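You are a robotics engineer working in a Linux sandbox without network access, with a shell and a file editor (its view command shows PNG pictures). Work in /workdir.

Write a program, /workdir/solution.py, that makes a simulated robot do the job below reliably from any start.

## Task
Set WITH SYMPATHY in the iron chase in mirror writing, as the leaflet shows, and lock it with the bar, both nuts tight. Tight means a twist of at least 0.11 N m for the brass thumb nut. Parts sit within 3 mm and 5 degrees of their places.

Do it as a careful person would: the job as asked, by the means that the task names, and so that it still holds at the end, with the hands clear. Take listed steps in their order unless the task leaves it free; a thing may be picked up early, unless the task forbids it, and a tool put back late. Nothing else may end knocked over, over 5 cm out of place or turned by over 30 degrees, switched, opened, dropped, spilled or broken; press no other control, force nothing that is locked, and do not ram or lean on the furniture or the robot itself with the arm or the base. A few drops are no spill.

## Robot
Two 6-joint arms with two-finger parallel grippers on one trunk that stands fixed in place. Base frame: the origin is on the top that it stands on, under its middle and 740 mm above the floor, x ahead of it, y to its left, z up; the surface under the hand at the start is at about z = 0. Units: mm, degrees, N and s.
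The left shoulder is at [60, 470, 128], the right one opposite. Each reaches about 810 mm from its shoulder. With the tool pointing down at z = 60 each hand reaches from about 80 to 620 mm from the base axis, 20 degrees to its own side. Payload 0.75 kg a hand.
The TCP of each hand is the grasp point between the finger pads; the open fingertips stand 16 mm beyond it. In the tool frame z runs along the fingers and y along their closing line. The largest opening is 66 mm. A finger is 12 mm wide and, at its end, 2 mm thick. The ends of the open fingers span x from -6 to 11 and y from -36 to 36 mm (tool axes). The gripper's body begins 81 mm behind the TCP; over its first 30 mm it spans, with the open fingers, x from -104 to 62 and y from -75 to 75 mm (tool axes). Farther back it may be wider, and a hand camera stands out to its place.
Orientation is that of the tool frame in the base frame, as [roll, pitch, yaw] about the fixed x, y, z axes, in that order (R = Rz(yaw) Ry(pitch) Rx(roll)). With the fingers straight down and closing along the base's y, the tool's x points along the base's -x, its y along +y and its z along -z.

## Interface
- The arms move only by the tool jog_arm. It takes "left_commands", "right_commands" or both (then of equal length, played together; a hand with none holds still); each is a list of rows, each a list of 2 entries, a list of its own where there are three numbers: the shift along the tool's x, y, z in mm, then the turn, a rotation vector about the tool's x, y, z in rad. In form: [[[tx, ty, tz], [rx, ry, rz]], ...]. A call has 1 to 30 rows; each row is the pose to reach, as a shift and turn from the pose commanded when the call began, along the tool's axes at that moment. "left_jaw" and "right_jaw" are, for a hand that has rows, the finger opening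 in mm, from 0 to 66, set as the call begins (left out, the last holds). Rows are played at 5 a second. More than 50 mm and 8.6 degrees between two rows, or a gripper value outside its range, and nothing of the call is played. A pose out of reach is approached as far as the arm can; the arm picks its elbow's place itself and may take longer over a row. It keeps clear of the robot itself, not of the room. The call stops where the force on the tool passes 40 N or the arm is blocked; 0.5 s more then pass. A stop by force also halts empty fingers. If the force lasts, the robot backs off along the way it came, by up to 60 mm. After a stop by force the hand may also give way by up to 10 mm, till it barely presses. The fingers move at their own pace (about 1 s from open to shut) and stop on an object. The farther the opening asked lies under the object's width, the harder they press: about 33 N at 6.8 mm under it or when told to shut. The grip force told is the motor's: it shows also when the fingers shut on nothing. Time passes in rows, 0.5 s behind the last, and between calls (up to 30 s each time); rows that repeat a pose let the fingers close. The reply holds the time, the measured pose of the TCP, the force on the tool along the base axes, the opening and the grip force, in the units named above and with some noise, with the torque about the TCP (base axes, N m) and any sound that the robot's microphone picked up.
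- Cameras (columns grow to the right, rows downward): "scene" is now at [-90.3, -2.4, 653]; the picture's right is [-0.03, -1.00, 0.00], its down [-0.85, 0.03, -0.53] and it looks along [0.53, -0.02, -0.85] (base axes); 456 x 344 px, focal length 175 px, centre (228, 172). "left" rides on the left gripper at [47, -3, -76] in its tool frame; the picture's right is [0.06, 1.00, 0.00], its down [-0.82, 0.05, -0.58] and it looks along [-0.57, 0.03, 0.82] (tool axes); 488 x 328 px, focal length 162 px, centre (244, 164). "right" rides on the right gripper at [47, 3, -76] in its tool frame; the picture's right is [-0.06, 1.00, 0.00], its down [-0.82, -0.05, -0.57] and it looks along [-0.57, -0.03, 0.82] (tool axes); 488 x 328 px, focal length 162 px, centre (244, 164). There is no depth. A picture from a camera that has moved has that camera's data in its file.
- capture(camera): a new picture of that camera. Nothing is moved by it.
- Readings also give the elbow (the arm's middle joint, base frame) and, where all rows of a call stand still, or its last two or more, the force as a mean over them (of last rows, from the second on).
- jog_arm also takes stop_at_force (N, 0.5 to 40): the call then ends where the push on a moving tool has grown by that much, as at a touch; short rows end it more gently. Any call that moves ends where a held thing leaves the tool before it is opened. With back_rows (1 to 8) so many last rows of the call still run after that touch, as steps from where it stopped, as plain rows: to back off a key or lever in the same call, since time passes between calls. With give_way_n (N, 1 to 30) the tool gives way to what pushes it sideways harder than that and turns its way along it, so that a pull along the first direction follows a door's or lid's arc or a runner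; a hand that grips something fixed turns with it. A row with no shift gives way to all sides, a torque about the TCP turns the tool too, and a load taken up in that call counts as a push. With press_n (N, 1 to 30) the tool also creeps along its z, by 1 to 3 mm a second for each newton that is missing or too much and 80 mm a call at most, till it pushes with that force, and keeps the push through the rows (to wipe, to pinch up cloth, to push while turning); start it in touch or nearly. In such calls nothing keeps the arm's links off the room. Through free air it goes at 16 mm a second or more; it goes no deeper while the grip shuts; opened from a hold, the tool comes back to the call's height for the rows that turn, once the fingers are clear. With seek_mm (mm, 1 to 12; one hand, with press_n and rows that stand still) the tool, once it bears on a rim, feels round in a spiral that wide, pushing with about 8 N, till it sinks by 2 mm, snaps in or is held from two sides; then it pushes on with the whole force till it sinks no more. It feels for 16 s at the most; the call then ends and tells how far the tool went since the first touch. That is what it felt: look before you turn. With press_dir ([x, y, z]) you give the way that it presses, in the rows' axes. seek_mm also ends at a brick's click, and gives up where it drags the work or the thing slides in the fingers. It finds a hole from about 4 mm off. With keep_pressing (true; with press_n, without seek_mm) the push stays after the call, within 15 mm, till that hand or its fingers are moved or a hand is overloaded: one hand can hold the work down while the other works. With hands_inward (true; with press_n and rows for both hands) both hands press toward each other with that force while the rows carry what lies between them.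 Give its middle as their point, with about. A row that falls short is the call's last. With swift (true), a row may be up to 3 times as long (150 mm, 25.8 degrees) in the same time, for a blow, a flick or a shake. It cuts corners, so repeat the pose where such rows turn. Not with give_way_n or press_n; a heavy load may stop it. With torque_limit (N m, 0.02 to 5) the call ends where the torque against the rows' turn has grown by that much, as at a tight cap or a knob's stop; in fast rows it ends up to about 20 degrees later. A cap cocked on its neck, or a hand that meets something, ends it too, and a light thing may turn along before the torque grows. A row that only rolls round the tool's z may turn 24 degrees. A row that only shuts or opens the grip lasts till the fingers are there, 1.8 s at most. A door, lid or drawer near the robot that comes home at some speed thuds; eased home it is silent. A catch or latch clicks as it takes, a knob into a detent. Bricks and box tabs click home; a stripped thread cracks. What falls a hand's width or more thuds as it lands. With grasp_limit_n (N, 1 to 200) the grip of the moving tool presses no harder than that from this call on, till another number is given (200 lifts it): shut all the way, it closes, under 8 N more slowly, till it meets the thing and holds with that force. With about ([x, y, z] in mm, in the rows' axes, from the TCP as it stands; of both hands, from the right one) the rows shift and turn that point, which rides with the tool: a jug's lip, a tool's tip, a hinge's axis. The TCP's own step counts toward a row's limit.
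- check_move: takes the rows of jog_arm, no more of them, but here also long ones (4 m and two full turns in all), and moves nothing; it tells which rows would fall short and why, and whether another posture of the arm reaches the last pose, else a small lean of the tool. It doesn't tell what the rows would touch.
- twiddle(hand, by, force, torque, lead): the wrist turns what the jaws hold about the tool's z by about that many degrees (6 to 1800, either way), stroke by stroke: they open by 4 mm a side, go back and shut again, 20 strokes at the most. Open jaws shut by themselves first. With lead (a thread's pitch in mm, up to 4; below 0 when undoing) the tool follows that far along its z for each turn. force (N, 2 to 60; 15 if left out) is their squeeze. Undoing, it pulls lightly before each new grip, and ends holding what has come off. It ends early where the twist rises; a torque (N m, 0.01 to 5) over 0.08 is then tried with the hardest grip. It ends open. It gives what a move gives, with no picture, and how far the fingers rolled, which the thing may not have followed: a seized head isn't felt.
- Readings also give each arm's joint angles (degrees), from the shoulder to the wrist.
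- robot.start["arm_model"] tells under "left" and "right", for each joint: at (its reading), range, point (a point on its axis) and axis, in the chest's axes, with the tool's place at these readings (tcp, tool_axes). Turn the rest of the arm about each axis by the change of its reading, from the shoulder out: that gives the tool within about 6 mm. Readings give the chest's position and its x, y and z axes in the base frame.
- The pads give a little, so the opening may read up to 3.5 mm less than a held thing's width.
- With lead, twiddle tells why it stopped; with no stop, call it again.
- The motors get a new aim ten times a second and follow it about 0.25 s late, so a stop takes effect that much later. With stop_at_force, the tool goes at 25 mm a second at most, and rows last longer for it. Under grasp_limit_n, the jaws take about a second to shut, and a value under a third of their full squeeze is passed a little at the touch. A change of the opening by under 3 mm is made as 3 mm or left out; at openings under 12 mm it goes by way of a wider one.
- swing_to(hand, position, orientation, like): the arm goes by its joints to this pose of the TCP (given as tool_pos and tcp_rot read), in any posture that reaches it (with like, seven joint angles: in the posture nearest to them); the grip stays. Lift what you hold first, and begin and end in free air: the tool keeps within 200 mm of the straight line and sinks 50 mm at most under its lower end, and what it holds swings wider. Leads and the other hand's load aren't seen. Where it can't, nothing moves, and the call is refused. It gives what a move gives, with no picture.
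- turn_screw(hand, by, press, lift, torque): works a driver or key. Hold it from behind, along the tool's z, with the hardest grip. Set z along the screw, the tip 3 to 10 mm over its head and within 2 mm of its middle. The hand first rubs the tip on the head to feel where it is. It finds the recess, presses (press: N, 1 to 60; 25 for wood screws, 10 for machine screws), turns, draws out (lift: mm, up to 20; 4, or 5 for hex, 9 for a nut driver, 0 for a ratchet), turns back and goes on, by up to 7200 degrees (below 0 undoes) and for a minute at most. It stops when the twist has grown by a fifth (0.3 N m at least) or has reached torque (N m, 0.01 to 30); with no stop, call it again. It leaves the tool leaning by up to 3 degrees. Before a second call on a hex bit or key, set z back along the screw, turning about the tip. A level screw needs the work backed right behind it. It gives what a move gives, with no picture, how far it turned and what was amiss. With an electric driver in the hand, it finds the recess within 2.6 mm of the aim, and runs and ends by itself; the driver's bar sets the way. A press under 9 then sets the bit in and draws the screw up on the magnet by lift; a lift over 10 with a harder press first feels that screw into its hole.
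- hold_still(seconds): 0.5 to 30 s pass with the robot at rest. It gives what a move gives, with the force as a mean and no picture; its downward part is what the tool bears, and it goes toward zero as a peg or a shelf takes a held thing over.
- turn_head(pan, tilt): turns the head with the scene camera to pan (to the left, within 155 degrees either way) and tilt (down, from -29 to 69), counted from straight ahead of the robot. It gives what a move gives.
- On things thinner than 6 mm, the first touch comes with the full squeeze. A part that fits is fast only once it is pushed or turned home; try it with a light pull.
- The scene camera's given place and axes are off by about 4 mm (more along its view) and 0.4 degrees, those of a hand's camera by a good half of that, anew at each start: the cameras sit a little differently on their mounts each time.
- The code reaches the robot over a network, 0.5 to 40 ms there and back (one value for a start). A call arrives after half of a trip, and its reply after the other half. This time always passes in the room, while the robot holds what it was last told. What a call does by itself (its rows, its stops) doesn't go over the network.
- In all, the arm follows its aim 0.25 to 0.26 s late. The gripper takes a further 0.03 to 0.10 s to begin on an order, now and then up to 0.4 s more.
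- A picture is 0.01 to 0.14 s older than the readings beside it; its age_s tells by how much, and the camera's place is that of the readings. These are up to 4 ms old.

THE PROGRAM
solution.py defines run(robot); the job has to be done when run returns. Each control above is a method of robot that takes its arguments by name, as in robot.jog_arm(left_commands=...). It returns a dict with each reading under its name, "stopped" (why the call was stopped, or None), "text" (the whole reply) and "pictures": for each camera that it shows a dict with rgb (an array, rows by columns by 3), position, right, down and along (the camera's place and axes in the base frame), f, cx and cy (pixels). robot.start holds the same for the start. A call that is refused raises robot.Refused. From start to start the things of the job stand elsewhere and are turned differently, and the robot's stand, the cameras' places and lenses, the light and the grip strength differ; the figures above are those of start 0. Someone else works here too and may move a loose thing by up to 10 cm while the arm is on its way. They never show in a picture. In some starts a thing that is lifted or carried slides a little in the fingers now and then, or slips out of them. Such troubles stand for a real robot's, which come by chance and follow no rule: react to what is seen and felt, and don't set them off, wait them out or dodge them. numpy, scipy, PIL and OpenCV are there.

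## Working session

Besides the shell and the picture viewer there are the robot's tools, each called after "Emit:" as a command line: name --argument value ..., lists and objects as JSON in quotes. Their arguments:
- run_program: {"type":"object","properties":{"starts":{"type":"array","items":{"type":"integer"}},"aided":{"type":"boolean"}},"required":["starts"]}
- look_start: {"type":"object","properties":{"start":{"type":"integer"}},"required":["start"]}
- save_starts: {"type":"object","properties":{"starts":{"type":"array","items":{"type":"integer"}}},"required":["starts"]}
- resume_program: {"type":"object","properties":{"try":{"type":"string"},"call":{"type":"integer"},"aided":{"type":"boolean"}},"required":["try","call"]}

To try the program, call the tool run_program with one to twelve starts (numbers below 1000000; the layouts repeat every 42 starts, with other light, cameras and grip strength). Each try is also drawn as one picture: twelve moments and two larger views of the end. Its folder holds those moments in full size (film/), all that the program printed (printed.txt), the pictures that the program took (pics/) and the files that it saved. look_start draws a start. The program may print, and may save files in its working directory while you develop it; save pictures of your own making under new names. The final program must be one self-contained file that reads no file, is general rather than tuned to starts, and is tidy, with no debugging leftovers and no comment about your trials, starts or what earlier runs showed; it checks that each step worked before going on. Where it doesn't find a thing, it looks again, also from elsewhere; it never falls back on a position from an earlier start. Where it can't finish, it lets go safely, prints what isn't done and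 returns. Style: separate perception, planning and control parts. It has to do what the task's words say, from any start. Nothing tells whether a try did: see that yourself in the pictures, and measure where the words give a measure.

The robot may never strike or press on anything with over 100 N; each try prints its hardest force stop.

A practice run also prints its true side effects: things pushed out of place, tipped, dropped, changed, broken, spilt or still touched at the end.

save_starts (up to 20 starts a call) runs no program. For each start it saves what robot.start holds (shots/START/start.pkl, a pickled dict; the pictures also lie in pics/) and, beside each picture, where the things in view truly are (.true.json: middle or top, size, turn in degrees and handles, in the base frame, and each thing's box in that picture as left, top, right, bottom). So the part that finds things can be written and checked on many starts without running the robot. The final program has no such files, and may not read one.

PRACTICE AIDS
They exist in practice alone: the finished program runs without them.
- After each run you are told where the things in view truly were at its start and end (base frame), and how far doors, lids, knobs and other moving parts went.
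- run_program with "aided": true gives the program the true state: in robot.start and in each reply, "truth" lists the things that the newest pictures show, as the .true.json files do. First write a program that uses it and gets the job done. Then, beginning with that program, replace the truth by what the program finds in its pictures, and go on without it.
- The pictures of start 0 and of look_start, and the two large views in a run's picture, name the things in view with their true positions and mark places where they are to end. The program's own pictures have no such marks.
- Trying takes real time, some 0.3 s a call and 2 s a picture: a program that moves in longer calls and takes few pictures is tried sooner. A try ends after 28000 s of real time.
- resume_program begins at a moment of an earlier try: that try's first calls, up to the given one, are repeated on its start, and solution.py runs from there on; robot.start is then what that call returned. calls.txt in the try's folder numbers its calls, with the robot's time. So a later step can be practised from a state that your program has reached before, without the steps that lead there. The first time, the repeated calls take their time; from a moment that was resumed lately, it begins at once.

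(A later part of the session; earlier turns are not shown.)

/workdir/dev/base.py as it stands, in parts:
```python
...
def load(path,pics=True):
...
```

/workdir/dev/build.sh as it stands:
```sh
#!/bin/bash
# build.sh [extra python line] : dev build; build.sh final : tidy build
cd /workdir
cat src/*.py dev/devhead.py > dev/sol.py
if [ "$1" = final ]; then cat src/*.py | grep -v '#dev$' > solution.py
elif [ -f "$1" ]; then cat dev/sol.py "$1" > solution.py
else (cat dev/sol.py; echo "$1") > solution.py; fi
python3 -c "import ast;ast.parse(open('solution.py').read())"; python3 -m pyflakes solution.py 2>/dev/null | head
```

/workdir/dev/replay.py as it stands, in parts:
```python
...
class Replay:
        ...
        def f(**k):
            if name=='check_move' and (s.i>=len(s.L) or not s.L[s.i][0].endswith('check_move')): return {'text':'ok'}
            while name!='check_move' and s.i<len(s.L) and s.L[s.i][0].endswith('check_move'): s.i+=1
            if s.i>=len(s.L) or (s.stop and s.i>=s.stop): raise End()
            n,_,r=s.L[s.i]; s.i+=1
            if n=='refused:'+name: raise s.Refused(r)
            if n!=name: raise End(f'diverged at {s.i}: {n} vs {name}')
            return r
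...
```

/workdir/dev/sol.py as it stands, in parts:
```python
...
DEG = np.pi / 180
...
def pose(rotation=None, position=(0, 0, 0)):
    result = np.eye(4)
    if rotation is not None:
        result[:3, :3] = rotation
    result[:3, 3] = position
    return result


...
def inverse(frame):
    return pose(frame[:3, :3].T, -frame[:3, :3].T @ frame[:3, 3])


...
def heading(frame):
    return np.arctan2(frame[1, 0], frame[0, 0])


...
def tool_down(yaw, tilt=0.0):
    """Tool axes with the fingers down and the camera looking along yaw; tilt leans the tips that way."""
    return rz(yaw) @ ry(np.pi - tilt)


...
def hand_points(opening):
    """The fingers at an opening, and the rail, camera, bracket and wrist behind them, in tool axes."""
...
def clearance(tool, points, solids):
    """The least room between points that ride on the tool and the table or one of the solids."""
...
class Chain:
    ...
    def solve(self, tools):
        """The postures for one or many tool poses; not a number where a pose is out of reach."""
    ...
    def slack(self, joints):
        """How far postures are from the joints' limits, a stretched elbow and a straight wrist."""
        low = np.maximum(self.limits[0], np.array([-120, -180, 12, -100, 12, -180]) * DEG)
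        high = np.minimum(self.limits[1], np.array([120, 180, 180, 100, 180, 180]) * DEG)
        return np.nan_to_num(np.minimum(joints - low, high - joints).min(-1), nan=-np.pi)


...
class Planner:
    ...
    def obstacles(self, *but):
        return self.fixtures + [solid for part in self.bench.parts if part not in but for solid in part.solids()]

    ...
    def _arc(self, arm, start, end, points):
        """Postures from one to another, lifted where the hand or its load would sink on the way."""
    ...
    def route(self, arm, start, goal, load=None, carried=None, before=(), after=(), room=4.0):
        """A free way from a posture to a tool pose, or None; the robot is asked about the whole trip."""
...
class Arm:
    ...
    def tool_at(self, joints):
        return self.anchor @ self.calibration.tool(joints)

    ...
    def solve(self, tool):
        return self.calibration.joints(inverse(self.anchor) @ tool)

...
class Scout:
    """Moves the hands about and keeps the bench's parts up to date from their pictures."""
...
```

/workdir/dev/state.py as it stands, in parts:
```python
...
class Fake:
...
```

Emit:
run_program --starts '[1000,1001,1002,1003,1004,1005,1006,1007,1008,1009,1010,1011]'

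```text
start 1000: the program ran to its end; ended at 1080 s after 835 calls; force stops 0; side effects: none; picture: runs/038_start1000/film.png
truly, at the start (base frame, mm): iron chase middle [298.0, -15.0, 26.0], turned -90.0 degrees; butterfly block middle [174.0, -373.0, 12.0], turned -170.0 degrees; letter w block middle [345.0, 363.0, 23.0], turned 145.0 degrees; letter i block middle [363.0, -165.0, 23.0], turned 56.0 degrees; letter t block middle [423.0, 222.0, 23.0], turned -108.0 degrees; letter h block middle [180.0, -53.0, 12.0], turned 41.0 degrees; butterfly block middle [310.0, 303.0, 23.0], turned -12.0 degrees; letter s block middle [226.0, 117.0, 23.0], turned 173.0 degrees; letter y block middle [389.0, -271.0, 23.0], turned 51.0 degrees; letter m block middle [329.0, 234.0, 23.0], turned -137.0 degrees; letter p block middle [175.0, -249.0, 12.0], turned 173.0 degrees; letter a block middle [180.0, 335.0, 12.0], turned 125.0 degrees; letter t block middle [342.0, -271.0, 23.0], turned 29.0 degrees; letter h block middle [174.0, 229.0, 11.0], turned -160.0 degrees; letter y block middle [169.0, -312.0, 12.0], turned -156.0 degrees; spacing strip middle [460.0, 287.0, 18.0], turned 171.0 degrees
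truly, at the end (base frame, mm): iron chase middle [298.0, -15.0, 26.0], turned -90.0 degrees; butterfly block middle [336.0, 49.0, 29.0], turned -90.0 degrees; letter w block middle [335.0, -42.0, 29.0], turned -90.0 degrees; letter i block middle [335.0, -22.0, 29.0], turned -90.0 degrees; letter t block middle [335.0, -6.0, 29.0], turned -90.0 degrees; letter h block middle [335.0, 14.0, 29.0], turned -90.0 degrees; butterfly block middle [335.0, -79.0, 29.0], turned -90.0 degrees; letter s block middle [291.0, -92.0, 29.0], turned -90.0 degrees; letter y block middle [291.0, -73.0, 29.0], turned -90.0 degrees; letter m block middle [291.0, -49.0, 29.0], turned -90.0 degrees; letter p block middle [291.0, -25.0, 29.0], turned -90.0 degrees; letter a block middle [291.0, -4.0, 29.0], turned -90.0 degrees; letter t block middle [291.0, 17.0, 29.0], turned -90.0 degrees; letter h block middle [292.0, 38.0, 29.0], turned -90.0 degrees; letter y block middle [292.0, 61.0, 29.0], turned -90.0 degrees; spacing strip middle [269.0, -16.0, 24.0], turned -90.0 degrees
Set and locked.

start 1001: the program ran to its end; ended at 1069 s after 816 calls; force stops 0; side effects: none; picture: runs/038_start1001/film.png
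truly, at the start (base frame, mm): iron chase middle [298.0, 135.0, 26.0], turned -90.0 degrees; butterfly block middle [248.0, -134.0, 23.0], turned 125.0 degrees; letter w block middle [342.0, 500.0, 23.0], turned 109.0 degrees; letter i block middle [465.0, 138.0, 23.0], turned 33.0 degrees; letter t block middle [335.0, 270.0, 23.0], turned -9.0 degrees; letter h block middle [173.0, -202.0, 12.0], turned 145.0 degrees; butterfly block middle [177.0, 507.0, 12.0], turned -90.0 degrees; letter s block middle [215.0, 301.0, 23.0], turned 107.0 degrees; letter y block middle [373.0, -119.0, 23.0], turned -125.0 degrees; letter m block middle [422.0, 328.0, 23.0], turned -51.0 degrees; letter p block middle [167.0, -250.0, 12.0], turned 10.0 degrees; letter a block middle [313.0, 561.0, 12.0], turned -101.0 degrees; letter t block middle [368.0, -168.0, 23.0], turned 28.0 degrees; letter h block middle [245.0, 357.0, 23.0], turned -82.0 degrees; letter y block middle [259.0, -216.0, 23.0], turned -10.0 degrees; spacing strip middle [446.0, 400.0, 18.0], turned 8.0 degrees
truly, at the end (base frame, mm): iron chase middle [297.0, 135.0, 26.0], turned -90.0 degrees; butterfly block middle [335.0, 71.0, 29.0], turned -90.0 degrees; letter w block middle [335.0, 108.0, 29.0], turned -90.0 degrees; letter i block middle [335.0, 128.0, 29.0], turned -90.0 degrees; letter t block middle [335.0, 144.0, 29.0], turned -90.0 degrees; letter h block middle [291.0, 188.0, 29.0], turned -90.0 degrees; butterfly block middle [335.0, 198.0, 29.0], turned -90.0 degrees; letter s block middle [291.0, 58.0, 29.0], turned -90.0 degrees; letter y block middle [291.0, 210.0, 29.0], turned -90.0 degrees; letter m block middle [291.0, 102.0, 29.0], turned -90.0 degrees; letter p block middle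 [291.0, 125.0, 29.0], turned -90.0 degrees; letter a block middle [291.0, 147.0, 29.0], turned -90.0 degrees; letter t block middle [291.0, 168.0, 29.0], turned -90.0 degrees; letter h block middle [335.0, 164.0, 29.0], turned -90.0 degrees; letter y block middle [291.0, 78.0, 29.0], turned -90.0 degrees; spacing strip middle [313.0, 134.0, 24.0], turned 90.0 degrees
Set and locked.

start 1002: the program ran to its end; ended at 1209 s after 1027 calls; force stops 0; side effects: none; picture: runs/038_start1002/film.png
truly, at the start (base frame, mm): iron chase middle [298.0, -15.0, 26.0], turned -90.0 degrees; butterfly block middle [213.0, -171.0, 23.0], turned -121.0 degrees; letter w block middle [185.0, 272.0, 17.0], turned -87.0 degrees; letter i block middle [470.0, -15.0, 23.0], turned 51.0 degrees; letter t block middle [258.0, 123.0, 23.0], turned -123.0 degrees; letter h block middle [171.0, 8.0, 11.0], turned -32.0 degrees; butterfly block middle [292.0, 410.0, 12.0], turned 155.0 degrees; letter s block middle [182.0, 198.0, 9.0], turned 32.0 degrees; letter y block middle [343.0, -324.0, 23.0], turned -94.0 degrees; letter m block middle [213.0, 130.0, 23.0], turned 89.0 degrees; letter p block middle [164.0, -375.0, 12.0], turned 96.0 degrees; letter a block middle [175.0, 358.0, 15.0], turned 111.0 degrees; letter t block middle [315.0, -383.0, 23.0], turned -154.0 degrees; letter h block middle [191.0, 79.0, 19.0], turned -44.0 degrees; letter y block middle [175.0, -226.0, 12.0], turned -93.0 degrees; spacing strip middle [458.0, 341.0, 18.0], turned 112.0 degrees
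truly, at the end (base frame, mm): iron chase middle [297.0, -15.0, 26.0], turned -90.0 degrees; butterfly block middle [335.0, -79.0, 29.0], turned -90.0 degrees; letter w block middle [335.0, -42.0, 29.0], turned -90.0 degrees; letter i block middle [335.0, -21.0, 29.0], turned 90.0 degrees; letter t block middle [291.0, 18.0, 29.0], turned -90.0 degrees; letter h block middle [291.0, 38.0, 29.0], turned -90.0 degrees; butterfly block middle [335.0, 49.0, 29.0], turned -90.0 degrees; letter s block middle [291.0, -92.0, 29.0], turned -90.0 degrees; letter y block middle [291.0, -72.0, 29.0], turned -90.0 degrees; letter m block middle [291.0, -48.0, 29.0], turned -90.0 degrees; letter p block middle [291.0, -25.0, 29.0], turned -90.0 degrees; letter a block middle [291.0, -3.0, 29.0], turned -90.0 degrees; letter t block middle [335.0, -6.0, 29.0], turned -90.0 degrees; letter h block middle [335.0, 15.0, 29.0], turned -90.0 degrees; letter y block middle [291.0, 61.0, 29.0], turned -90.0 degrees; spacing strip middle [269.0, -15.0, 24.0], turned -90.0 degrees
Set and locked.

start 1003: the program ran to its end; ended at 988 s after 763 calls; force stops 0; side effects: none; picture: runs/038_start1003/film.png
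truly, at the start (base frame, mm): iron chase middle [284.0, -77.0, 26.0], turned -78.0 degrees; butterfly block middle [157.0, -291.0, 12.0], turned -114.0 degrees; letter w block middle [170.0, 229.0, 12.0], turned 142.0 degrees; letter i block middle [430.0, -213.0, 23.0], turned 140.0 degrees; letter t block middle [419.0, 105.0, 23.0], turned 156.0 degrees; letter h block middle [217.0, -248.0, 23.0], turned 49.0 degrees; butterfly block middle [251.0, 322.0, 23.0], turned 6.0 degrees; letter s block middle [300.0, 129.0, 23.0], turned -113.0 degrees; letter y block middle [414.0, -288.0, 23.0], turned 23.0 degrees; letter m block middle [272.0, 201.0, 23.0], turned 82.0 degrees; letter p block middle [166.0, -65.0, 12.0], turned 46.0 degrees; letter a block middle [176.0, 317.0, 12.0], turned -152.0 degrees; letter t block middle [460.0, -349.0, 23.0], turned -50.0 degrees; letter h block middle [369.0, 77.0, 23.0], turned 140.0 degrees; letter y block middle [178.0, -358.0, 12.0], turned -155.0 degrees; spacing strip middle [458.0, 195.0, 18.0], turned -3.0 degrees
truly, at the end (base frame, mm): iron chase middle [283.0, -76.0, 26.0], turned -78.0 degrees; butterfly block middle [333.0, -131.0, 29.0], turned -78.0 degrees; letter w block middle [326.0, -95.0, 29.0], turned -78.0 degrees; letter i block middle [322.0, -75.0, 29.0], turned 102.0 degrees; letter t block middle [271.0, -46.0, 29.0], turned -78.0 degrees; letter h block middle [314.0, -40.0, 29.0], turned -78.0 degrees; butterfly block middle [307.0, -7.0, 29.0], turned -78.0 degrees; letter s block middle [293.0, -153.0, 29.0], turned -78.0 degrees; letter y block middle [289.0, -134.0, 29.0], turned -78.0 degrees; letter m block middle [284.0, -111.0, 29.0], turned -78.0 degrees; letter p block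 middle [279.0, -88.0, 29.0], turned -78.0 degrees; letter a block middle [275.0, -67.0, 29.0], turned -78.0 degrees; letter t block middle [318.0, -60.0, 29.0], turned -78.0 degrees; letter h block middle [266.0, -26.0, 29.0], turned -78.0 degrees; letter y block middle [262.0, -5.0, 29.0], turned -78.0 degrees; spacing strip middle [255.0, -81.0, 24.0], turned -78.0 degrees
Set and locked.

start 1004: the program ran to its end; ended at 1211 s after 987 calls; force stops 0; side effects: none; picture: runs/038_start1004/film.png
truly, at the start (base frame, mm): iron chase middle [297.0, 135.0, 26.0], turned -90.0 degrees; butterfly block middle [171.0, 121.0, 12.0], turned 137.0 degrees; letter w block middle [209.0, 421.0, 23.0], turned 114.0 degrees; letter i block middle [466.0, -64.0, 23.0], turned -78.0 degrees; letter t block middle [432.0, 297.0, 23.0], turned -13.0 degrees; letter h block middle [204.0, 63.0, 23.0], turned -91.0 degrees; butterfly block middle [271.0, 470.0, 23.0], turned -169.0 degrees; letter s block middle [254.0, 332.0, 23.0], turned 90.0 degrees; letter y block middle [321.0, -228.0, 23.0], turned -125.0 degrees; letter m block middle [373.0, 301.0, 23.0], turned -129.0 degrees; letter p block middle [179.0, -48.0, 10.0], turned -1.0 degrees; letter a block middle [226.0, 564.0, 12.0], turned 124.0 degrees; letter t block middle [366.0, -92.0, 23.0], turned -141.0 degrees; letter h block middle [241.0, 374.0, 23.0], turned -76.0 degrees; letter y block middle [250.0, -261.0, 23.0], turned 34.0 degrees; spacing strip middle [417.0, 487.0, 18.0], turned -38.0 degrees
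truly, at the end (base frame, mm): iron chase middle [298.0, 134.0, 26.0], turned -90.0 degrees; butterfly block middle [335.0, 197.0, 29.0], turned -90.0 degrees; letter w block middle [335.0, 107.0, 29.0], turned -90.0 degrees; letter i block middle [335.0, 127.0, 29.0], turned -90.0 degrees; letter t block middle [335.0, 143.0, 29.0], turned -90.0 degrees; letter h block middle [291.0, 187.0, 29.0], turned -90.0 degrees; butterfly block middle [335.0, 70.0, 29.0], turned -90.0 degrees; letter s block middle [291.0, 57.0, 29.0], turned -90.0 degrees; letter y block middle [291.0, 209.0, 29.0], turned -90.0 degrees; letter m block middle [291.0, 100.0, 29.0], turned -90.0 degrees; letter p block middle [291.0, 124.0, 29.0], turned -90.0 degrees; letter a block middle [291.0, 146.0, 29.0], turned -90.0 degrees; letter t block middle [291.0, 167.0, 29.0], turned -90.0 degrees; letter h block middle [335.0, 163.0, 29.0], turned -90.0 degrees; letter y block middle [291.0, 76.0, 29.0], turned -90.0 degrees; spacing strip middle [313.0, 134.0, 24.0], turned 90.0 degrees
Set and locked.

start 1005: the program ran to its end; ended at 1020 s after 795 calls; force stops 0; side effects: none; picture: runs/038_start1005/film.png
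truly, at the start (base frame, mm): iron chase middle [297.0, 135.0, 26.0], turned -90.0 degrees; butterfly block middle [225.0, -98.0, 23.0], turned 34.0 degrees; letter w block middle [183.0, 397.0, 16.0], turned 3.0 degrees; letter i block middle [420.0, 3.0, 23.0], turned 167.0 degrees; letter t block middle [261.0, 303.0, 23.0], turned 29.0 degrees; letter h block middle [167.0, -259.0, 12.0], turned 126.0 degrees; butterfly block middle [254.0, 554.0, 18.0], turned -137.0 degrees; letter s block middle [406.0, 372.0, 23.0], turned 40.0 degrees; letter y block middle [441.0, -226.0, 23.0], turned 39.0 degrees; letter m block middle [312.0, 338.0, 23.0], turned 25.0 degrees; letter p block middle [275.0, -190.0, 23.0], turned 140.0 degrees; letter a block middle [182.0, 523.0, 17.0], turned -101.0 degrees; letter t block middle [422.0, -149.0, 23.0], turned -81.0 degrees; letter h block middle [263.0, 368.0, 23.0], turned -3.0 degrees; letter y block middle [202.0, 35.0, 23.0], turned 178.0 degrees; spacing strip middle [446.0, 478.0, 18.0], turned 49.0 degrees
truly, at the end (base frame, mm): iron chase middle [297.0, 136.0, 26.0], turned -91.0 degrees; butterfly block middle [335.0, 199.0, 29.0], turned -91.0 degrees; letter w block middle [334.0, 108.0, 29.0], turned -91.0 degrees; letter i block middle [334.0, 129.0, 29.0], turned 89.0 degrees; letter t block middle [334.0, 144.0, 29.0], turned -91.0 degrees; letter h block middle [291.0, 189.0, 29.0], turned -91.0 degrees; butterfly block middle [334.0, 72.0, 29.0], turned -91.0 degrees; letter s block middle [290.0, 59.0, 29.0], turned -91.0 degrees; letter y block middle [291.0, 211.0, 29.0], turned -91.0 degrees; letter m block middle [290.0, 102.0, 29.0], turned -91.0 degrees; letter p block middle [290.0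, 126.0, 29.0], turned -91.0 degrees; letter a block middle [291.0, 148.0, 29.0], turned -91.0 degrees; letter t block middle [291.0, 169.0, 29.0], turned -91.0 degrees; letter h block middle [335.0, 165.0, 29.0], turned -91.0 degrees; letter y block middle [290.0, 78.0, 29.0], turned -91.0 degrees; spacing strip middle [312.0, 135.0, 24.0], turned 89.0 degrees
Set and locked.

start 1006: the program ran to its end; ended at 992 s after 783 calls; force stops 0; side effects: none; picture: runs/038_start1006/film.png
truly, at the start (base frame, mm): iron chase middle [297.0, 135.0, 26.0], turned -90.0 degrees; butterfly block middle [233.0, -63.0, 23.0], turned 68.0 degrees; letter w block middle [185.0, 428.0, 18.0], turned -133.0 degrees; letter i block middle [467.0, 181.0, 23.0], turned -125.0 degrees; letter t block middle [427.0, 249.0, 23.0], turned 175.0 degrees; letter h block middle [186.0, 84.0, 18.0], turned 111.0 degrees; butterfly block middle [315.0, 524.0, 23.0], turned -152.0 degrees; letter s block middle [172.0, 310.0, 15.0], turned 102.0 degrees; letter y block middle [416.0, -254.0, 23.0], turned -177.0 degrees; letter m block middle [329.0, 344.0, 23.0], turned 33.0 degrees; letter p block middle [210.0, -7.0, 23.0], turned -121.0 degrees; letter a block middle [239.0, 560.0, 12.0], turned -126.0 degrees; letter t block middle [292.0, -114.0, 23.0], turned 0.0 degrees; letter h block middle [253.0, 302.0, 23.0], turned -146.0 degrees; letter y block middle [166.0, -148.0, 12.0], turned 95.0 degrees; spacing strip middle [415.0, 461.0, 18.0], turned -81.0 degrees
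truly, at the end (base frame, mm): iron chase middle [298.0, 135.0, 26.0], turned -90.0 degrees; butterfly block middle [335.0, 197.0, 29.0], turned -90.0 degrees; letter w block middle [335.0, 107.0, 29.0], turned -90.0 degrees; letter i block middle [335.0, 128.0, 29.0], turned 90.0 degrees; letter t block middle [335.0, 143.0, 29.0], turned -90.0 degrees; letter h block middle [291.0, 188.0, 29.0], turned -90.0 degrees; butterfly block middle [335.0, 71.0, 29.0], turned -90.0 degrees; letter s block middle [291.0, 57.0, 29.0], turned -90.0 degrees; letter y block middle [291.0, 77.0, 29.0], turned -90.0 degrees; letter m block middle [291.0, 101.0, 29.0], turned -90.0 degrees; letter p block middle [291.0, 125.0, 29.0], turned -90.0 degrees; letter a block middle [291.0, 146.0, 29.0], turned -90.0 degrees; letter t block middle [291.0, 167.0, 29.0], turned -90.0 degrees; letter h block middle [335.0, 164.0, 29.0], turned -90.0 degrees; letter y block middle [292.0, 209.0, 29.0], turned -90.0 degrees; spacing strip middle [313.0, 134.0, 24.0], turned 90.0 degrees
Set and locked.

start 1007: the program ran to its end; ended at 1394 s after 1096 calls; force stops 0; side effects: none; picture: runs/038_start1007/film.png
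truly, at the start (base frame, mm): iron chase middle [298.0, 35.0, 26.0], turned -90.0 degrees; butterfly block middle [185.0, -143.0, 18.0], turned 67.0 degrees; letter w block middle [245.0, 324.0, 23.0], turned -91.0 degrees; letter i block middle [363.0, -94.0, 23.0], turned 31.0 degrees; letter t block middle [213.0, 202.0, 23.0], turned -127.0 degrees; letter h block middle [250.0, -198.0, 23.0], turned 152.0 degrees; butterfly block middle [170.0, 368.0, 12.0], turned 112.0 degrees; letter s block middle [174.0, 99.0, 15.0], turned 107.0 degrees; letter y block middle [396.0, -342.0, 23.0], turned -108.0 degrees; letter m block middle [300.0, 309.0, 23.0], turned 162.0 degrees; letter p block middle [170.0, -95.0, 10.0], turned -164.0 degrees; letter a block middle [293.0, 463.0, 12.0], turned 42.0 degrees; letter t block middle [305.0, -344.0, 23.0], turned 130.0 degrees; letter h block middle [289.0, 233.0, 23.0], turned 140.0 degrees; letter y block middle [269.0, -124.0, 23.0], turned -147.0 degrees; spacing strip middle [446.0, 351.0, 18.0], turned -52.0 degrees
truly, at the end (base frame, mm): iron chase middle [297.0, 34.0, 26.0], turned -90.0 degrees; butterfly block middle [335.0, 98.0, 29.0], turned -90.0 degrees; letter w block middle [335.0, 7.0, 29.0], turned -90.0 degrees; letter i block middle [335.0, 28.0, 29.0], turned 90.0 degrees; letter t block middle [335.0, 43.0, 29.0], turned -90.0 degrees; letter h block middle [291.0, 88.0, 29.0], turned -90.0 degrees; butterfly block middle [335.0, -30.0, 29.0], turned -90.0 degrees; letter s block middle [291.0, -43.0, 29.0], turned -90.0 degrees; letter y block middle [291.0, -23.0, 29.0], turned -90.0 degrees; letter m block middle [291.0, 1.0, 29.0], turned -90.0 degrees; letter p block middle [291.0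, 25.0, 29.0], turned -90.0 degrees; letter a block middle [291.0, 47.0, 29.0], turned -90.0 degrees; letter t block middle [291.0, 68.0, 29.0], turned -90.0 degrees; letter h block middle [335.0, 64.0, 29.0], turned -90.0 degrees; letter y block middle [291.0, 110.0, 29.0], turned -90.0 degrees; spacing strip middle [313.0, 34.0, 24.0], turned 90.0 degrees
Set and locked.

start 1008: the program ran to its end; ended at 4 s after 3 calls; force stops 0; side effects: none; picture: runs/038_start1008/film.png
truly, at the start (base frame, mm): iron chase middle [298.0, 35.0, 26.0], turned -90.0 degrees; butterfly block middle [219.0, -358.0, 23.0], turned -98.0 degrees; letter w block middle [169.0, 309.0, 12.0], turned 58.0 degrees; letter i block middle [366.0, -172.0, 23.0], turned -158.0 degrees; letter t block middle [304.0, 192.0, 23.0], turned 179.0 degrees; letter h block middle [236.0, -108.0, 23.0], turned -139.0 degrees; butterfly block middle [264.0, 456.0, 18.0], turned -118.0 degrees; letter s block middle [218.0, 183.0, 23.0], turned 167.0 degrees; letter y block middle [338.0, -239.0, 23.0], turned 2.0 degrees; letter m block middle [201.0, 124.0, 23.0], turned 168.0 degrees; letter p block middle [158.0, -366.0, 12.0], turned -95.0 degrees; letter a block middle [266.0, 375.0, 23.0], turned 10.0 degrees; letter t block middle [464.0, -191.0, 23.0], turned 59.0 degrees; letter h block middle [431.0, 168.0, 23.0], turned -179.0 degrees; letter y block middle [158.0, -75.0, 12.0], turned -166.0 degrees; spacing strip middle [422.0, 315.0, 18.0], turned -123.0 degrees
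truly, at the end (base frame, mm): iron chase middle [298.0, 35.0, 26.0], turned -90.0 degrees; butterfly block middle [219.0, -358.0, 23.0], turned -98.0 degrees; letter w block middle [169.0, 309.0, 12.0], turned 58.0 degrees; letter i block middle [366.0, -172.0, 23.0], turned -158.0 degrees; letter t block middle [304.0, 192.0, 23.0], turned 179.0 degrees; letter h block middle [236.0, -108.0, 23.0], turned -139.0 degrees; butterfly block middle [264.0, 456.0, 18.0], turned -118.0 degrees; letter s block middle [218.0, 183.0, 23.0], turned 167.0 degrees; letter y block middle [338.0, -239.0, 23.0], turned 2.0 degrees; letter m block middle [201.0, 124.0, 23.0], turned 168.0 degrees; letter p block middle [158.0, -366.0, 12.0], turned -95.0 degrees; letter a block middle [266.0, 375.0, 23.0], turned 10.0 degrees; letter t block middle [464.0, -191.0, 23.0], turned 59.0 degrees; letter h block middle [431.0, 168.0, 23.0], turned -179.0 degrees; letter y block middle [158.0, -75.0, 12.0], turned -166.0 degrees; spacing strip middle [422.0, 315.0, 18.0], turned -123.0 degrees
Stopped: no free way for the left arm.
Not in place: butterfly, W, I, T, H, butterfly, strip, S, Y, M, P, A, T, H, Y, strip, bar, nut, nut

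start 1009: the program ran to its end; ended at 1111 s after 945 calls; force stops 0; side effects: none; picture: runs/038_start1009/film.png
truly, at the start (base frame, mm): iron chase middle [297.0, 35.0, 26.0], turned -90.0 degrees; butterfly block middle [155.0, -265.0, 12.0], turned -42.0 degrees; letter w block middle [158.0, 322.0, 12.0], turned -112.0 degrees; letter i block middle [281.0, -116.0, 23.0], turned 146.0 degrees; letter t block middle [436.0, 175.0, 23.0], turned 101.0 degrees; letter h block middle [171.0, -319.0, 11.0], turned -2.0 degrees; butterfly block middle [293.0, 360.0, 23.0], turned 80.0 degrees; letter s block middle [289.0, 253.0, 23.0], turned 91.0 degrees; letter y block middle [296.0, -229.0, 23.0], turned -162.0 degrees; letter m block middle [342.0, 307.0, 23.0], turned -170.0 degrees; letter p block middle [151.0, 23.0, 12.0], turned -172.0 degrees; letter a block middle [238.0, 454.0, 12.0], turned -22.0 degrees; letter t block middle [447.0, -250.0, 23.0], turned 76.0 degrees; letter h block middle [226.0, 245.0, 23.0], turned 53.0 degrees; letter y block middle [181.0, -147.0, 12.0], turned 69.0 degrees; spacing strip middle [462.0, 312.0, 18.0], turned -146.0 degrees
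truly, at the end (base frame, mm): iron chase middle [297.0, 34.0, 26.0], turned -90.0 degrees; butterfly block middle [335.0, -30.0, 29.0], turned -90.0 degrees; letter w block middle [335.0, 7.0, 29.0], turned -90.0 degrees; letter i block middle [335.0, 27.0, 29.0], turned 90.0 degrees; letter t block middle [335.0, 43.0, 29.0], turned -90.0 degrees; letter h block middle [290.0, 87.0, 29.0], turned -90.0 degrees; butterfly block middle [335.0, 98.0, 29.0], turned -90.0 degrees; letter s block middle [291.0, -44.0, 29.0], turned -90.0 degrees; letter y block middle [291.0, -24.0, 29.0], turned -90.0 degrees; letter m block middle [291.0, 0.0, 29.0], turned -90.0 degrees; letter p block middle [291.0, 24.0, 29.0], turned -90.0 degrees; letter a block middle [291.0, 46.0, 29.0], turned -90.0 degrees; letter t block middle [291.0, 67.0, 29.0], turned -90.0 degrees; letter h block middle [335.0, 63.0, 29.0], turned -90.0 degrees; letter y block middle [291.0, 109.0, 29.0], turned -90.0 degrees; spacing strip middle [313.0, 33.0, 24.0], turned -90.0 degrees
Set and locked.

start 1010: the program ran to its end; ended at 1091 s after 868 calls; force stops 0; side effects: none; picture: runs/038_start1010/film.png
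truly, at the start (base frame, mm): iron chase middle [298.0, 85.0, 26.0], turned -90.0 degrees; butterfly block middle [225.0, -70.0, 23.0], turned 57.0 degrees; letter w block middle [190.0, 371.0, 19.0], turned 113.0 degrees; letter i block middle [346.0, -82.0, 23.0], turned -171.0 degrees; letter t block middle [431.0, 324.0, 23.0], turned -94.0 degrees; letter h block middle [154.0, -67.0, 12.0], turned 143.0 degrees; butterfly block middle [180.0, 437.0, 12.0], turned 88.0 degrees; letter s block middle [284.0, 234.0, 23.0], turned -26.0 degrees; letter y block middle [292.0, -233.0, 23.0], turned -156.0 degrees; letter m block middle [334.0, 274.0, 23.0], turned -79.0 degrees; letter p block middle [170.0, -245.0, 12.0], turned 84.0 degrees; letter a block middle [187.0, 507.0, 12.0], turned -6.0 degrees; letter t block middle [502.0, -169.0, 10.0], turned 4.0 degrees; letter h block middle [218.0, 292.0, 23.0], turned -162.0 degrees; letter y block middle [248.0, -345.0, 11.0], turned 39.0 degrees; spacing strip middle [381.0, 435.0, 18.0], turned -111.0 degrees
truly, at the end (base frame, mm): iron chase middle [298.0, 85.0, 26.0], turned -90.0 degrees; butterfly block middle [335.0, 21.0, 29.0], turned -90.0 degrees; letter w block middle [335.0, 58.0, 29.0], turned -90.0 degrees; letter i block middle [335.0, 78.0, 29.0], turned 90.0 degrees; letter t block middle [335.0, 94.0, 29.0], turned -90.0 degrees; letter h block middle [291.0, 138.0, 29.0], turned -90.0 degrees; butterfly block middle [335.0, 148.0, 29.0], turned -90.0 degrees; letter s block middle [291.0, 8.0, 29.0], turned -90.0 degrees; letter y block middle [291.0, 27.0, 29.0], turned -90.0 degrees; letter m block middle [291.0, 51.0, 29.0], turned -90.0 degrees; letter p block middle [291.0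, 75.0, 29.0], turned -90.0 degrees; letter a block middle [291.0, 96.0, 29.0], turned -90.0 degrees; letter t block middle [291.0, 117.0, 29.0], turned -90.0 degrees; letter h block middle [335.0, 114.0, 29.0], turned -90.0 degrees; letter y block middle [291.0, 160.0, 29.0], turned -90.0 degrees; spacing strip middle [313.0, 84.0, 24.0], turned -90.0 degrees
Set and locked.

start 1011: the program ran to its end; ended at 1045 s after 876 calls; force stops 0; side effects: none; picture: runs/038_start1011/film.png
truly, at the start (base frame, mm): iron chase middle [298.0, 235.0, 26.0], turned -90.0 degrees; butterfly block middle [148.0, 52.0, 12.0], turned 97.0 degrees; letter w block middle [310.0, 524.0, 23.0], turned -154.0 degrees; letter i block middle [451.0, 120.0, 23.0], turned -4.0 degrees; letter t block middle [377.0, 407.0, 23.0], turned 56.0 degrees; letter h block middle [246.0, -158.0, 23.0], turned 116.0 degrees; butterfly block middle [167.0, 581.0, 12.0], turned 138.0 degrees; letter s block middle [210.0, 405.0, 23.0], turned 103.0 degrees; letter y block middle [326.0, -138.0, 23.0], turned -127.0 degrees; letter m block middle [434.0, 445.0, 23.0], turned 145.0 degrees; letter p block middle [164.0, -113.0, 12.0], turned -6.0 degrees; letter a block middle [236.0, 619.0, 23.0], turned 0.0 degrees; letter t block middle [422.0, -40.0, 23.0], turned 51.0 degrees; letter h block middle [189.0, 478.0, 18.0], turned 121.0 degrees; letter y block middle [166.0, -19.0, 12.0], turned -4.0 degrees; spacing strip middle [383.0, 613.0, 18.0], turned 168.0 degrees
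truly, at the end (base frame, mm): iron chase middle [297.0, 235.0, 26.0], turned -90.0 degrees; butterfly block middle [335.0, 171.0, 29.0], turned -90.0 degrees; letter w block middle [335.0, 207.0, 29.0], turned -90.0 degrees; letter i block middle [335.0, 228.0, 29.0], turned -90.0 degrees; letter t block middle [335.0, 243.0, 29.0], turned -90.0 degrees; letter h block middle [335.0, 264.0, 29.0], turned -90.0 degrees; butterfly block middle [335.0, 297.0, 29.0], turned -90.0 degrees; letter s block middle [291.0, 157.0, 29.0], turned -90.0 degrees; letter y block middle [291.0, 309.0, 29.0], turned -90.0 degrees; letter m block middle [291.0, 201.0, 29.0], turned -90.0 degrees; letter p block middle [291.0, 224.0, 29.0], turned -90.0 degrees; letter a block middle [291.0, 246.0, 29.0], turned -90.0 degrees; letter t block middle [291.0, 267.0, 29.0], turned -90.0 degrees; letter h block middle [291.0, 287.0, 29.0], turned -90.0 degrees; letter y block middle [291.0, 177.0, 29.0], turned -90.0 degrees; spacing strip middle [313.0, 234.0, 24.0], turned -90.0 degrees
Set and locked.
```

```bash
cd /workdir; cat runs/038_start1008/calls.txt | cut -c1-300; ls runs/038_start1008 runs/038_start1008/pics; cat dev/state.py
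```

```text
1 1.8 s swing_to
2 2.5 s swing_to
3 4.4 s jog_arm
runs/038_start1008:
calls.txt
film
film.png
pics
printed.txt
solution.py

runs/038_start1008/pics:
000_left.json
000_left.png
000_right.json
000_right.png
000_scene.json
000_scene.png
# state(run,start,t=None): Scout+Setter of the current code in the state that a run had at its last fill() before clock t
import sys,os,pickle,importlib.util; sys.path.insert(0,'/workdir/dev')
from replay import *
def snap(st):
    sc=st.scout
    return dict(clock=max(a.reply["clock"] for a in sc.arms), base=sc.planner.base, leaflet=getattr(sc.bench,"leaflet",None),
      parts=[dict(name=p.shape.name,frame=p.frame.copy(),match=p.match,flat=p.flat,set=p.set,sure=p.sure,studies=p.studies) for p in sc.bench.parts],
      filled=[sc.bench.parts.index(p) if p in sc.bench.parts else None for p in st.filled],
      arms=[dict(values=a.calibration.values.copy(),joints=a.joints.copy(),aim=a.aim.copy(),anchor=a.anchor.copy(),parked=a.parked) for a in sc.arms],
      failures=[(a.name,f) for a,f in sc.planner.failures])
def states(run,start):
    d=rundir(run,start); S=[k['state'] for n,k,r in load(d,False) if n=='note:state']
    if S: return S
    f=f'/workdir/tmp/st_{run}_{start}.pkl'
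    if not os.path.exists(f):
        sp=importlib.util.spec_from_file_location('old',d+'/solution.py'); m=importlib.util.module_from_spec(sp); sp.loader.exec_module(m)
        m.Logged=lambda r:r; fill=m.Setter.fill
        def f2(s,i): S.append(snap(s)); return fill(s,i)
        m.Setter.fill=f2
        try: m.run(Replay(d))
        except Exception as e: print('replay end',repr(e))
        pickle.dump(S,open(f,'wb'))
    return pickle.load(open(f,'rb'))
class Fake:
    class Refused(Exception): pass
    def __init__(s,start): s.start=start; s.checks=0
    def check_move(s,**k): s.checks+=1; return {'text':'ok'}
    def note(s,*a,**k): pass
SH={s.name:s for s in [*sol.BLOCKS.values(),sol.STRIP,sol.BAR,sol.NUT,sol.CHASE]}
def state(run,start,t=1e9,k=None):
    S=states(run,start); s=S[k] if k is not None else [x for x in S if x['clock']<=t][-1]
    sc=sol.Scout(Fake(load(rundir(run,start))[0][2]))
    sc.bench.leaflet=s.get('leaflet') or (sol.LEAFLET_FACE@shift(48,30,148),np.array([60,230,168])); sc.planner.fixtures.append(sc.bench.leaflet)
    for q in s['parts']:
        p=sol.Part(SH[q['name']],q['frame']); p.__dict__.update({a:b for a,b in q.items() if a not in('name','frame')}); sc.bench.parts.append(p)
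    for a,q in zip(sc.arms,s['arms']):
        a.calibration.values=q['values']; a.calibration._unpack(); a.joints,a.aim,a.anchor,a.parked=q['joints'],q['aim'],q['anchor'],q['parked']
    sc.planner.failures=[(sc.arms[n=='right'],f) for n,f in s['failures']]
    st=sol.Setter(sc); st.filled=[None if i is None else sc.bench.parts[i] for i in s['filled']]
    return sc,st
```

Emit:
save_starts --starts '[1008]'

```text
shots/1008: start.pkl, pics/000_scene.true.json, pics/000_right.true.json, pics/000_left.true.json
```

View /workdir/runs/038_start1008/pics/000_scene.png

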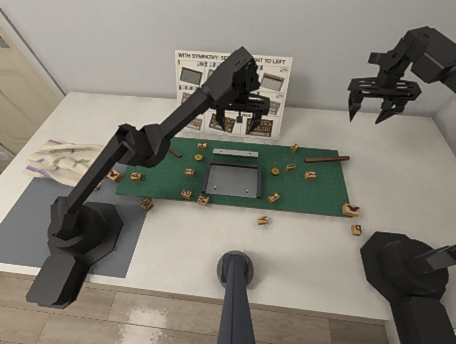

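```bash
cd /workdir && dev/build.sh && cp runs/038_start1008/solution.py solution.py && cat > tmp/d.py <<'E'
import sys,pickle; sys.path.insert(0,'/workdir/dev')
from state import *
from sol import *
S=pickle.load(open('shots/1008/start.pkl','rb'))
print({k:v for k,v in S.items() if k.startswith(('left','right'))})
sc=Scout(Fake(S))
print(inverse(sc.planner.base))
for arm in sc.arms:
    goal=arm.calibration.shoulder @ pose(tool_down(0), (250, 0, 90))
    print(arm.name, arm.joints/DEG, arm.solve(goal)/DEG, arm.chain.slack(arm.joints)/DEG, arm.chain.slack(arm.solve(goal))/DEG, arm.chain.limits/DEG)
    path=sc.planner._arc(arm,arm.joints,arm.solve(goal),hand_points(66))
    print(arm.chain.slack(np.array(path))/DEG, [clearance(arm.tool_at(j),hand_points(66),sc.planner.obstacles()) for j in path])
    print(sc.planner.route(arm,arm.joints,goal) is not None)
E
python3 tmp/d.py
```

```text
{'left_tool_pos': [351.4, 31.5, 220.7], 'left_tcp_rot': [179.2, -0.6, 179.7], 'left_wrist_force': [-0.5, 0.6, -0.8], 'left_torque': [-0.02, -0.01, -0.01], 'left_opening': 66.0, 'left_grasp_force': 0.1, 'left_joint angles': [56.4, 47.6, 0.0, 15.8, 0.1, 117.6, 56.1], 'left_elbow': [205.1, 252.1, 286.1], 'right_tool_pos': [391.6, -319.2, 254.7], 'right_tcp_rot': [-179.6, -0.7, -179.9], 'right_wrist_force': [0.4, -0.5, 0.1], 'right_torque': [-0.01, -0.03, -0.02], 'right_opening': 66.0, 'right_grasp_force': 0.1, 'right_joint angles': [24.4, 1.7, 0.0, 82.9, 0.0, 96.2, 24.3], 'right_elbow': [122.2, -442.1, 426.1]}
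[[  1.     0.     0.   337.08]
 [ -0.     1.     0.    39.38]
 [  0.     0.     1.     0.  ]
 [  0.     0.     0.     1.  ]]
left [-56.38  58.78   4.72  -0.03 117.52 -56.13] [  0.    -9.37 101.67  -0.    87.7    0.  ] -7.28142742563707 38.2967460560403 [[ -76.5   -92.83   -9.12 -175.   -105.   -175.  ]
 [  65.     81.17  166.88  175.    126.    175.  ]]
[-2.18  2.92  8.03 13.13 16.33 17.9  19.46 21.03 22.6  24.17 25.74 27.31 28.88 30.45 32.02 33.59 35.16 36.73 38.3 ] [np.float64(213.12461872791522), np.float64(221.29581824005348), np.float64(228.63847453410204), np.float64(235.10016989708092), np.float64(240.63169102598798), np.float64(245.18723852163234), np.float64(248.72462316473653), np.float64(251.20544819402693), np.float64(252.5952768607861), np.float64(252.863784591942), np.float64(251.98489515398282), np.float64(249.9369002725988), np.float64(246.70256222769638), np.float64(242.26919901006605), np.float64(236.62875169424296), np.float64(229.77783375172194), np.float64(221.71776209938986), np.float64(212.45456974955636), np.float64(201.9989999999998)]
True
right [24.44 12.91 71.68 -0.04 96.18 24.31] [  0.    -9.36 101.64  -0.    87.71   0.  ] 29.816905147195882 38.285569178137216 [[ -65.    -92.79   -9.22 -175.   -105.   -175.  ]
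 [  76.5    81.21  166.78  175.    126.    175.  ]]
[31.03 32.24 33.45 34.66 35.87 37.08 38.29] [np.float64(236.01724096766327), np.float64(232.7220948613536), np.float64(228.47781361827376), np.float64(223.2816604934796), np.float64(217.13385684449705), np.float64(210.0375880239009), np.float64(201.9990000000002)]
True
```

Emit:
save_starts --starts '[2000,2001,2002,2003,2004,2005,2006,2007,2008,2009,2010,2011,2012,2013,2014,2015,2016,2017,2018,2019]'

```text
shots/2000: start.pkl, pics/000_scene.true.json, pics/000_right.true.json, pics/000_left.true.json
shots/2001: start.pkl, pics/000_scene.true.json, pics/000_right.true.json, pics/000_left.true.json
shots/2002: start.pkl, pics/000_scene.true.json, pics/000_right.true.json, pics/000_left.true.json
shots/2003: start.pkl, pics/000_scene.true.json, pics/000_right.true.json, pics/000_left.true.json
shots/2004: start.pkl, pics/000_scene.true.json, pics/000_right.true.json, pics/000_left.true.json
shots/2005: start.pkl, pics/000_scene.true.json, pics/000_right.true.json, pics/000_left.true.json
shots/2006: start.pkl, pics/000_scene.true.json, pics/000_right.true.json, pics/000_left.true.json
shots/2007: start.pkl, pics/000_scene.true.json, pics/000_right.true.json, pics/000_left.true.json
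shots/2008: start.pkl, pics/000_scene.true.json, pics/000_right.true.json, pics/000_left.true.json
shots/2009: start.pkl, pics/000_scene.true.json, pics/000_right.true.json, pics/000_left.true.json
shots/2010: start.pkl, pics/000_scene.true.json, pics/000_right.true.json, pics/000_left.true.json
shots/2011: start.pkl, pics/000_scene.true.json, pics/000_right.true.json, pics/000_left.true.json
shots/2012: start.pkl, pics/000_scene.true.json, pics/000_right.true.json, pics/000_left.true.json
shots/2013: start.pkl, pics/000_scene.true.json, pics/000_right.true.json, pics/000_left.true.json
shots/2014: start.pkl, pics/000_scene.true.json, pics/000_right.true.json, pics/000_left.true.json
shots/2015: start.pkl, pics/000_scene.true.json, pics/000_right.true.json, pics/000_left.true.json
shots/2016: start.pkl, pics/000_scene.true.json, pics/000_right.true.json, pics/000_left.true.json
shots/2017: start.pkl, pics/000_scene.true.json, pics/000_right.true.json, pics/000_left.true.json
shots/2018: start.pkl, pics/000_scene.true.json, pics/000_right.true.json, pics/000_left.true.json
shots/2019: start.pkl, pics/000_scene.true.json, pics/000_right.true.json, pics/000_left.true.json
```

Emit:
save_starts --starts '[2020,2021,2022,2023,2024,2025,2026,2027,2028,2029,2030,2031,2032,2033,2034,2035,2036,2037,2038,2039]'

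```text
shots/2020: start.pkl, pics/000_scene.true.json, pics/000_right.true.json, pics/000_left.true.json
shots/2021: start.pkl, pics/000_scene.true.json, pics/000_right.true.json, pics/000_left.true.json
shots/2022: start.pkl, pics/000_scene.true.json, pics/000_right.true.json, pics/000_left.true.json
shots/2023: start.pkl, pics/000_scene.true.json, pics/000_right.true.json, pics/000_left.true.json
shots/2024: start.pkl, pics/000_scene.true.json, pics/000_right.true.json, pics/000_left.true.json
shots/2025: start.pkl, pics/000_scene.true.json, pics/000_right.true.json, pics/000_left.true.json
shots/2026: start.pkl, pics/000_scene.true.json, pics/000_right.true.json, pics/000_left.true.json
shots/2027: start.pkl, pics/000_scene.true.json, pics/000_right.true.json, pics/000_left.true.json
shots/2028: start.pkl, pics/000_scene.true.json, pics/000_right.true.json, pics/000_left.true.json
shots/2029: start.pkl, pics/000_scene.true.json, pics/000_right.true.json, pics/000_left.true.json
shots/2030: start.pkl, pics/000_scene.true.json, pics/000_right.true.json, pics/000_left.true.json
shots/2031: start.pkl, pics/000_scene.true.json, pics/000_right.true.json, pics/000_left.true.json
shots/2032: start.pkl, pics/000_scene.true.json, pics/000_right.true.json, pics/000_left.true.json
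shots/2033: start.pkl, pics/000_scene.true.json, pics/000_right.true.json, pics/000_left.true.json
shots/2034: start.pkl, pics/000_scene.true.json, pics/000_right.true.json, pics/000_left.true.json
shots/2035: start.pkl, pics/000_scene.true.json, pics/000_right.true.json, pics/000_left.true.json
shots/2036: start.pkl, pics/000_scene.true.json, pics/000_right.true.json, pics/000_left.true.json
shots/2037: start.pkl, pics/000_scene.true.json, pics/000_right.true.json, pics/000_left.true.json
shots/2038: start.pkl, pics/000_scene.true.json, pics/000_right.true.json, pics/000_left.true.json
shots/2039: start.pkl, pics/000_scene.true.json, pics/000_right.true.json, pics/000_left.true.json
```

Emit:
save_starts --starts '[2040,2041,2042,2043,2044,2045,2046,2047,2048,2049,2050,2051,2052,2053,2054,2055,2056,2057,2058,2059]'

```text
shots/2040: start.pkl, pics/000_scene.true.json, pics/000_right.true.json, pics/000_left.true.json
shots/2041: start.pkl, pics/000_scene.true.json, pics/000_right.true.json, pics/000_left.true.json
shots/2042: start.pkl, pics/000_scene.true.json, pics/000_right.true.json, pics/000_left.true.json
shots/2043: start.pkl, pics/000_scene.true.json, pics/000_right.true.json, pics/000_left.true.json
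shots/2044: start.pkl, pics/000_scene.true.json, pics/000_right.true.json, pics/000_left.true.json
shots/2045: start.pkl, pics/000_scene.true.json, pics/000_right.true.json, pics/000_left.true.json
shots/2046: start.pkl, pics/000_scene.true.json, pics/000_right.true.json, pics/000_left.true.json
shots/2047: start.pkl, pics/000_scene.true.json, pics/000_right.true.json, pics/000_left.true.json
shots/2048: start.pkl, pics/000_scene.true.json, pics/000_right.true.json, pics/000_left.true.json
shots/2049: start.pkl, pics/000_scene.true.json, pics/000_right.true.json, pics/000_left.true.json
shots/2050: start.pkl, pics/000_scene.true.json, pics/000_right.true.json, pics/000_left.true.json
shots/2051: start.pkl, pics/000_scene.true.json, pics/000_right.true.json, pics/000_left.true.json
shots/2052: start.pkl, pics/000_scene.true.json, pics/000_right.true.json, pics/000_left.true.json
shots/2053: start.pkl, pics/000_scene.true.json, pics/000_right.true.json, pics/000_left.true.json
shots/2054: start.pkl, pics/000_scene.true.json, pics/000_right.true.json, pics/000_left.true.json
shots/2055: start.pkl, pics/000_scene.true.json, pics/000_right.true.json, pics/000_left.true.json
shots/2056: start.pkl, pics/000_scene.true.json, pics/000_right.true.json, pics/000_left.true.json
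shots/2057: start.pkl, pics/000_scene.true.json, pics/000_right.true.json, pics/000_left.true.json
shots/2058: start.pkl, pics/000_scene.true.json, pics/000_right.true.json, pics/000_left.true.json
shots/2059: start.pkl, pics/000_scene.true.json, pics/000_right.true.json, pics/000_left.true.json
```

Emit:
save_starts --starts '[2060,2061,2062,2063,2064,2065,2066,2067,2068,2069,2070,2071,2072,2073,2074,2075,2076,2077,2078,2079]'

```text
shots/2060: start.pkl, pics/000_scene.true.json, pics/000_right.true.json, pics/000_left.true.json
shots/2061: start.pkl, pics/000_scene.true.json, pics/000_right.true.json, pics/000_left.true.json
shots/2062: start.pkl, pics/000_scene.true.json, pics/000_right.true.json, pics/000_left.true.json
shots/2063: start.pkl, pics/000_scene.true.json, pics/000_right.true.json, pics/000_left.true.json
shots/2064: start.pkl, pics/000_scene.true.json, pics/000_right.true.json, pics/000_left.true.json
shots/2065: start.pkl, pics/000_scene.true.json, pics/000_right.true.json, pics/000_left.true.json
shots/2066: start.pkl, pics/000_scene.true.json, pics/000_right.true.json, pics/000_left.true.json
shots/2067: start.pkl, pics/000_scene.true.json, pics/000_right.true.json, pics/000_left.true.json
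shots/2068: start.pkl, pics/000_scene.true.json, pics/000_right.true.json, pics/000_left.true.json
shots/2069: start.pkl, pics/000_scene.true.json, pics/000_right.true.json, pics/000_left.true.json
shots/2070: start.pkl, pics/000_scene.true.json, pics/000_right.true.json, pics/000_left.true.json
shots/2071: start.pkl, pics/000_scene.true.json, pics/000_right.true.json, pics/000_left.true.json
shots/2072: start.pkl, pics/000_scene.true.json, pics/000_right.true.json, pics/000_left.true.json
shots/2073: start.pkl, pics/000_scene.true.json, pics/000_right.true.json, pics/000_left.true.json
shots/2074: start.pkl, pics/000_scene.true.json, pics/000_right.true.json, pics/000_left.true.json
shots/2075: start.pkl, pics/000_scene.true.json, pics/000_right.true.json, pics/000_left.true.json
shots/2076: start.pkl, pics/000_scene.true.json, pics/000_right.true.json, pics/000_left.true.json
shots/2077: start.pkl, pics/000_scene.true.json, pics/000_right.true.json, pics/000_left.true.json
shots/2078: start.pkl, pics/000_scene.true.json, pics/000_right.true.json, pics/000_left.true.json
shots/2079: start.pkl, pics/000_scene.true.json, pics/000_right.true.json, pics/000_left.true.json
```

```bash
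cd /workdir && cat > dev/e_start.py <<'E'
import sys,pickle,glob,json; sys.path.insert(0,'/workdir/dev')
from state import *
from sol import *
rows=[]
srcs=[(f.split('/')[1],pickle.load(open(f,'rb'))) for f in sorted(glob.glob('shots/*/start.pkl'))]
for n,S in srcs:
    try: sc=Scout(Fake(S))
    except Exception as e: print(n,'ERR',repr(e)); continue
    tr=[t for t in json.load(open(f'shots/{n}/pics/000_scene.true.json'))] if False else None
    ok=[]
    for arm in sc.arms:
        goal=arm.calibration.shoulder @ pose(tool_down(0), (250, 0, 90))
        ok.append(sc.planner.route(arm,arm.joints,goal) is not None)
    m=inverse(sc.planner.base)
    rows.append([int(n),*S['left_tool_pos'],*S['right_tool_pos'],S['left_joint angles'][3]-11.1,S['right_joint angles'][3]-11.1,S['left_joint angles'][0],S['right_joint angles'][0],*ok,m[0,3],m[1,3],heading(m)/DEG, S['left_joint angles'][5], S['right_joint angles'][5]])
R=np.array(rows,float); print(len(R)); print(R.min(0)); print(R.max(0)); print(R[np.argsort(R[:,7])[:8]]); print(R[np.argsort(R[:,8])[:3]])
E
python3 dev/e_start.py
```

```text
141
[   0.    277.3    -5.1   202.9   251.8  -482.3   220.3     1.8     3.2    -0.1    -2.4     0.      1.    327.72  -68.06   -0.81   85.4    88.9 ]
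[2079.    420.1   471.    336.4   441.3     4.9   352.7    90.4    96.7    64.3    64.3     1.      1.    351.58  246.33    1.35  119.    118.3 ]
[[2024.    288.5    -5.1   220.6   284.3  -307.4   346.4     1.8    67.8    64.3    36.      0.      1.    330.14  -12.08    1.21  119.    112.7 ]
 [1008.    351.4    31.5   220.7   391.6  -319.2   254.7     4.7    71.8    56.4    24.4     1.      1.    337.08   39.38   -0.06  117.6    96.2 ]
 [  34.    287.     30.9   267.7   304.   -287.6   288.9    12.4    77.3    62.7    36.8     1.      1.    344.21  -10.27    0.15  119.    101.3 ]
 [2041.    351.     36.5   221.6   295.3  -193.8   308.5    13.     59.1    56.1    49.6     1.      1.    342.5    39.36    0.58  113.6   107.1 ]
 [  30.    288.4     0.1   220.5   291.1  -350.3   306.5    13.2    81.3    64.1    27.5     1.      1.    332.14  -12.14    0.12  113.5   104.9 ]
 [2006.    350.2    38.    220.9   342.5  -238.4   222.7    16.2    77.9    56.1    39.3     1.      1.    341.65   34.8     0.08  112.1    90.2 ]
 [  27.    286.2    37.5   271.3   392.7  -282.    222.6    16.8    74.     62.4    29.5     1.      1.    333.81   35.3     0.1   117.5    90.9 ]
 [  20.    350.3    38.9   220.4   300.8  -290.    348.3    17.     62.5    56.     36.7     1.      1.    347.45   33.6     0.23  111.7   113.5 ]]
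[[2061.    277.3   220.1   319.5   352.1   -30.9   220.4    63.9     3.2    49.     56.3     1.      1.    336.05  239.85    1.08  108.1   118.3 ]
 [  19.    325.5   262.3   277.8   288.7     4.9   220.3    72.9     4.6    38.     64.3     1.      1.    337.06  246.33    0.15   99.8   117.5 ]
 [2035.    287.2   304.8   320.1   351.7   -32.2   220.4    74.2     7.9    36.1    56.3     1.      1.    345.92  233.13    0.12  107.4   115.9 ]]
```

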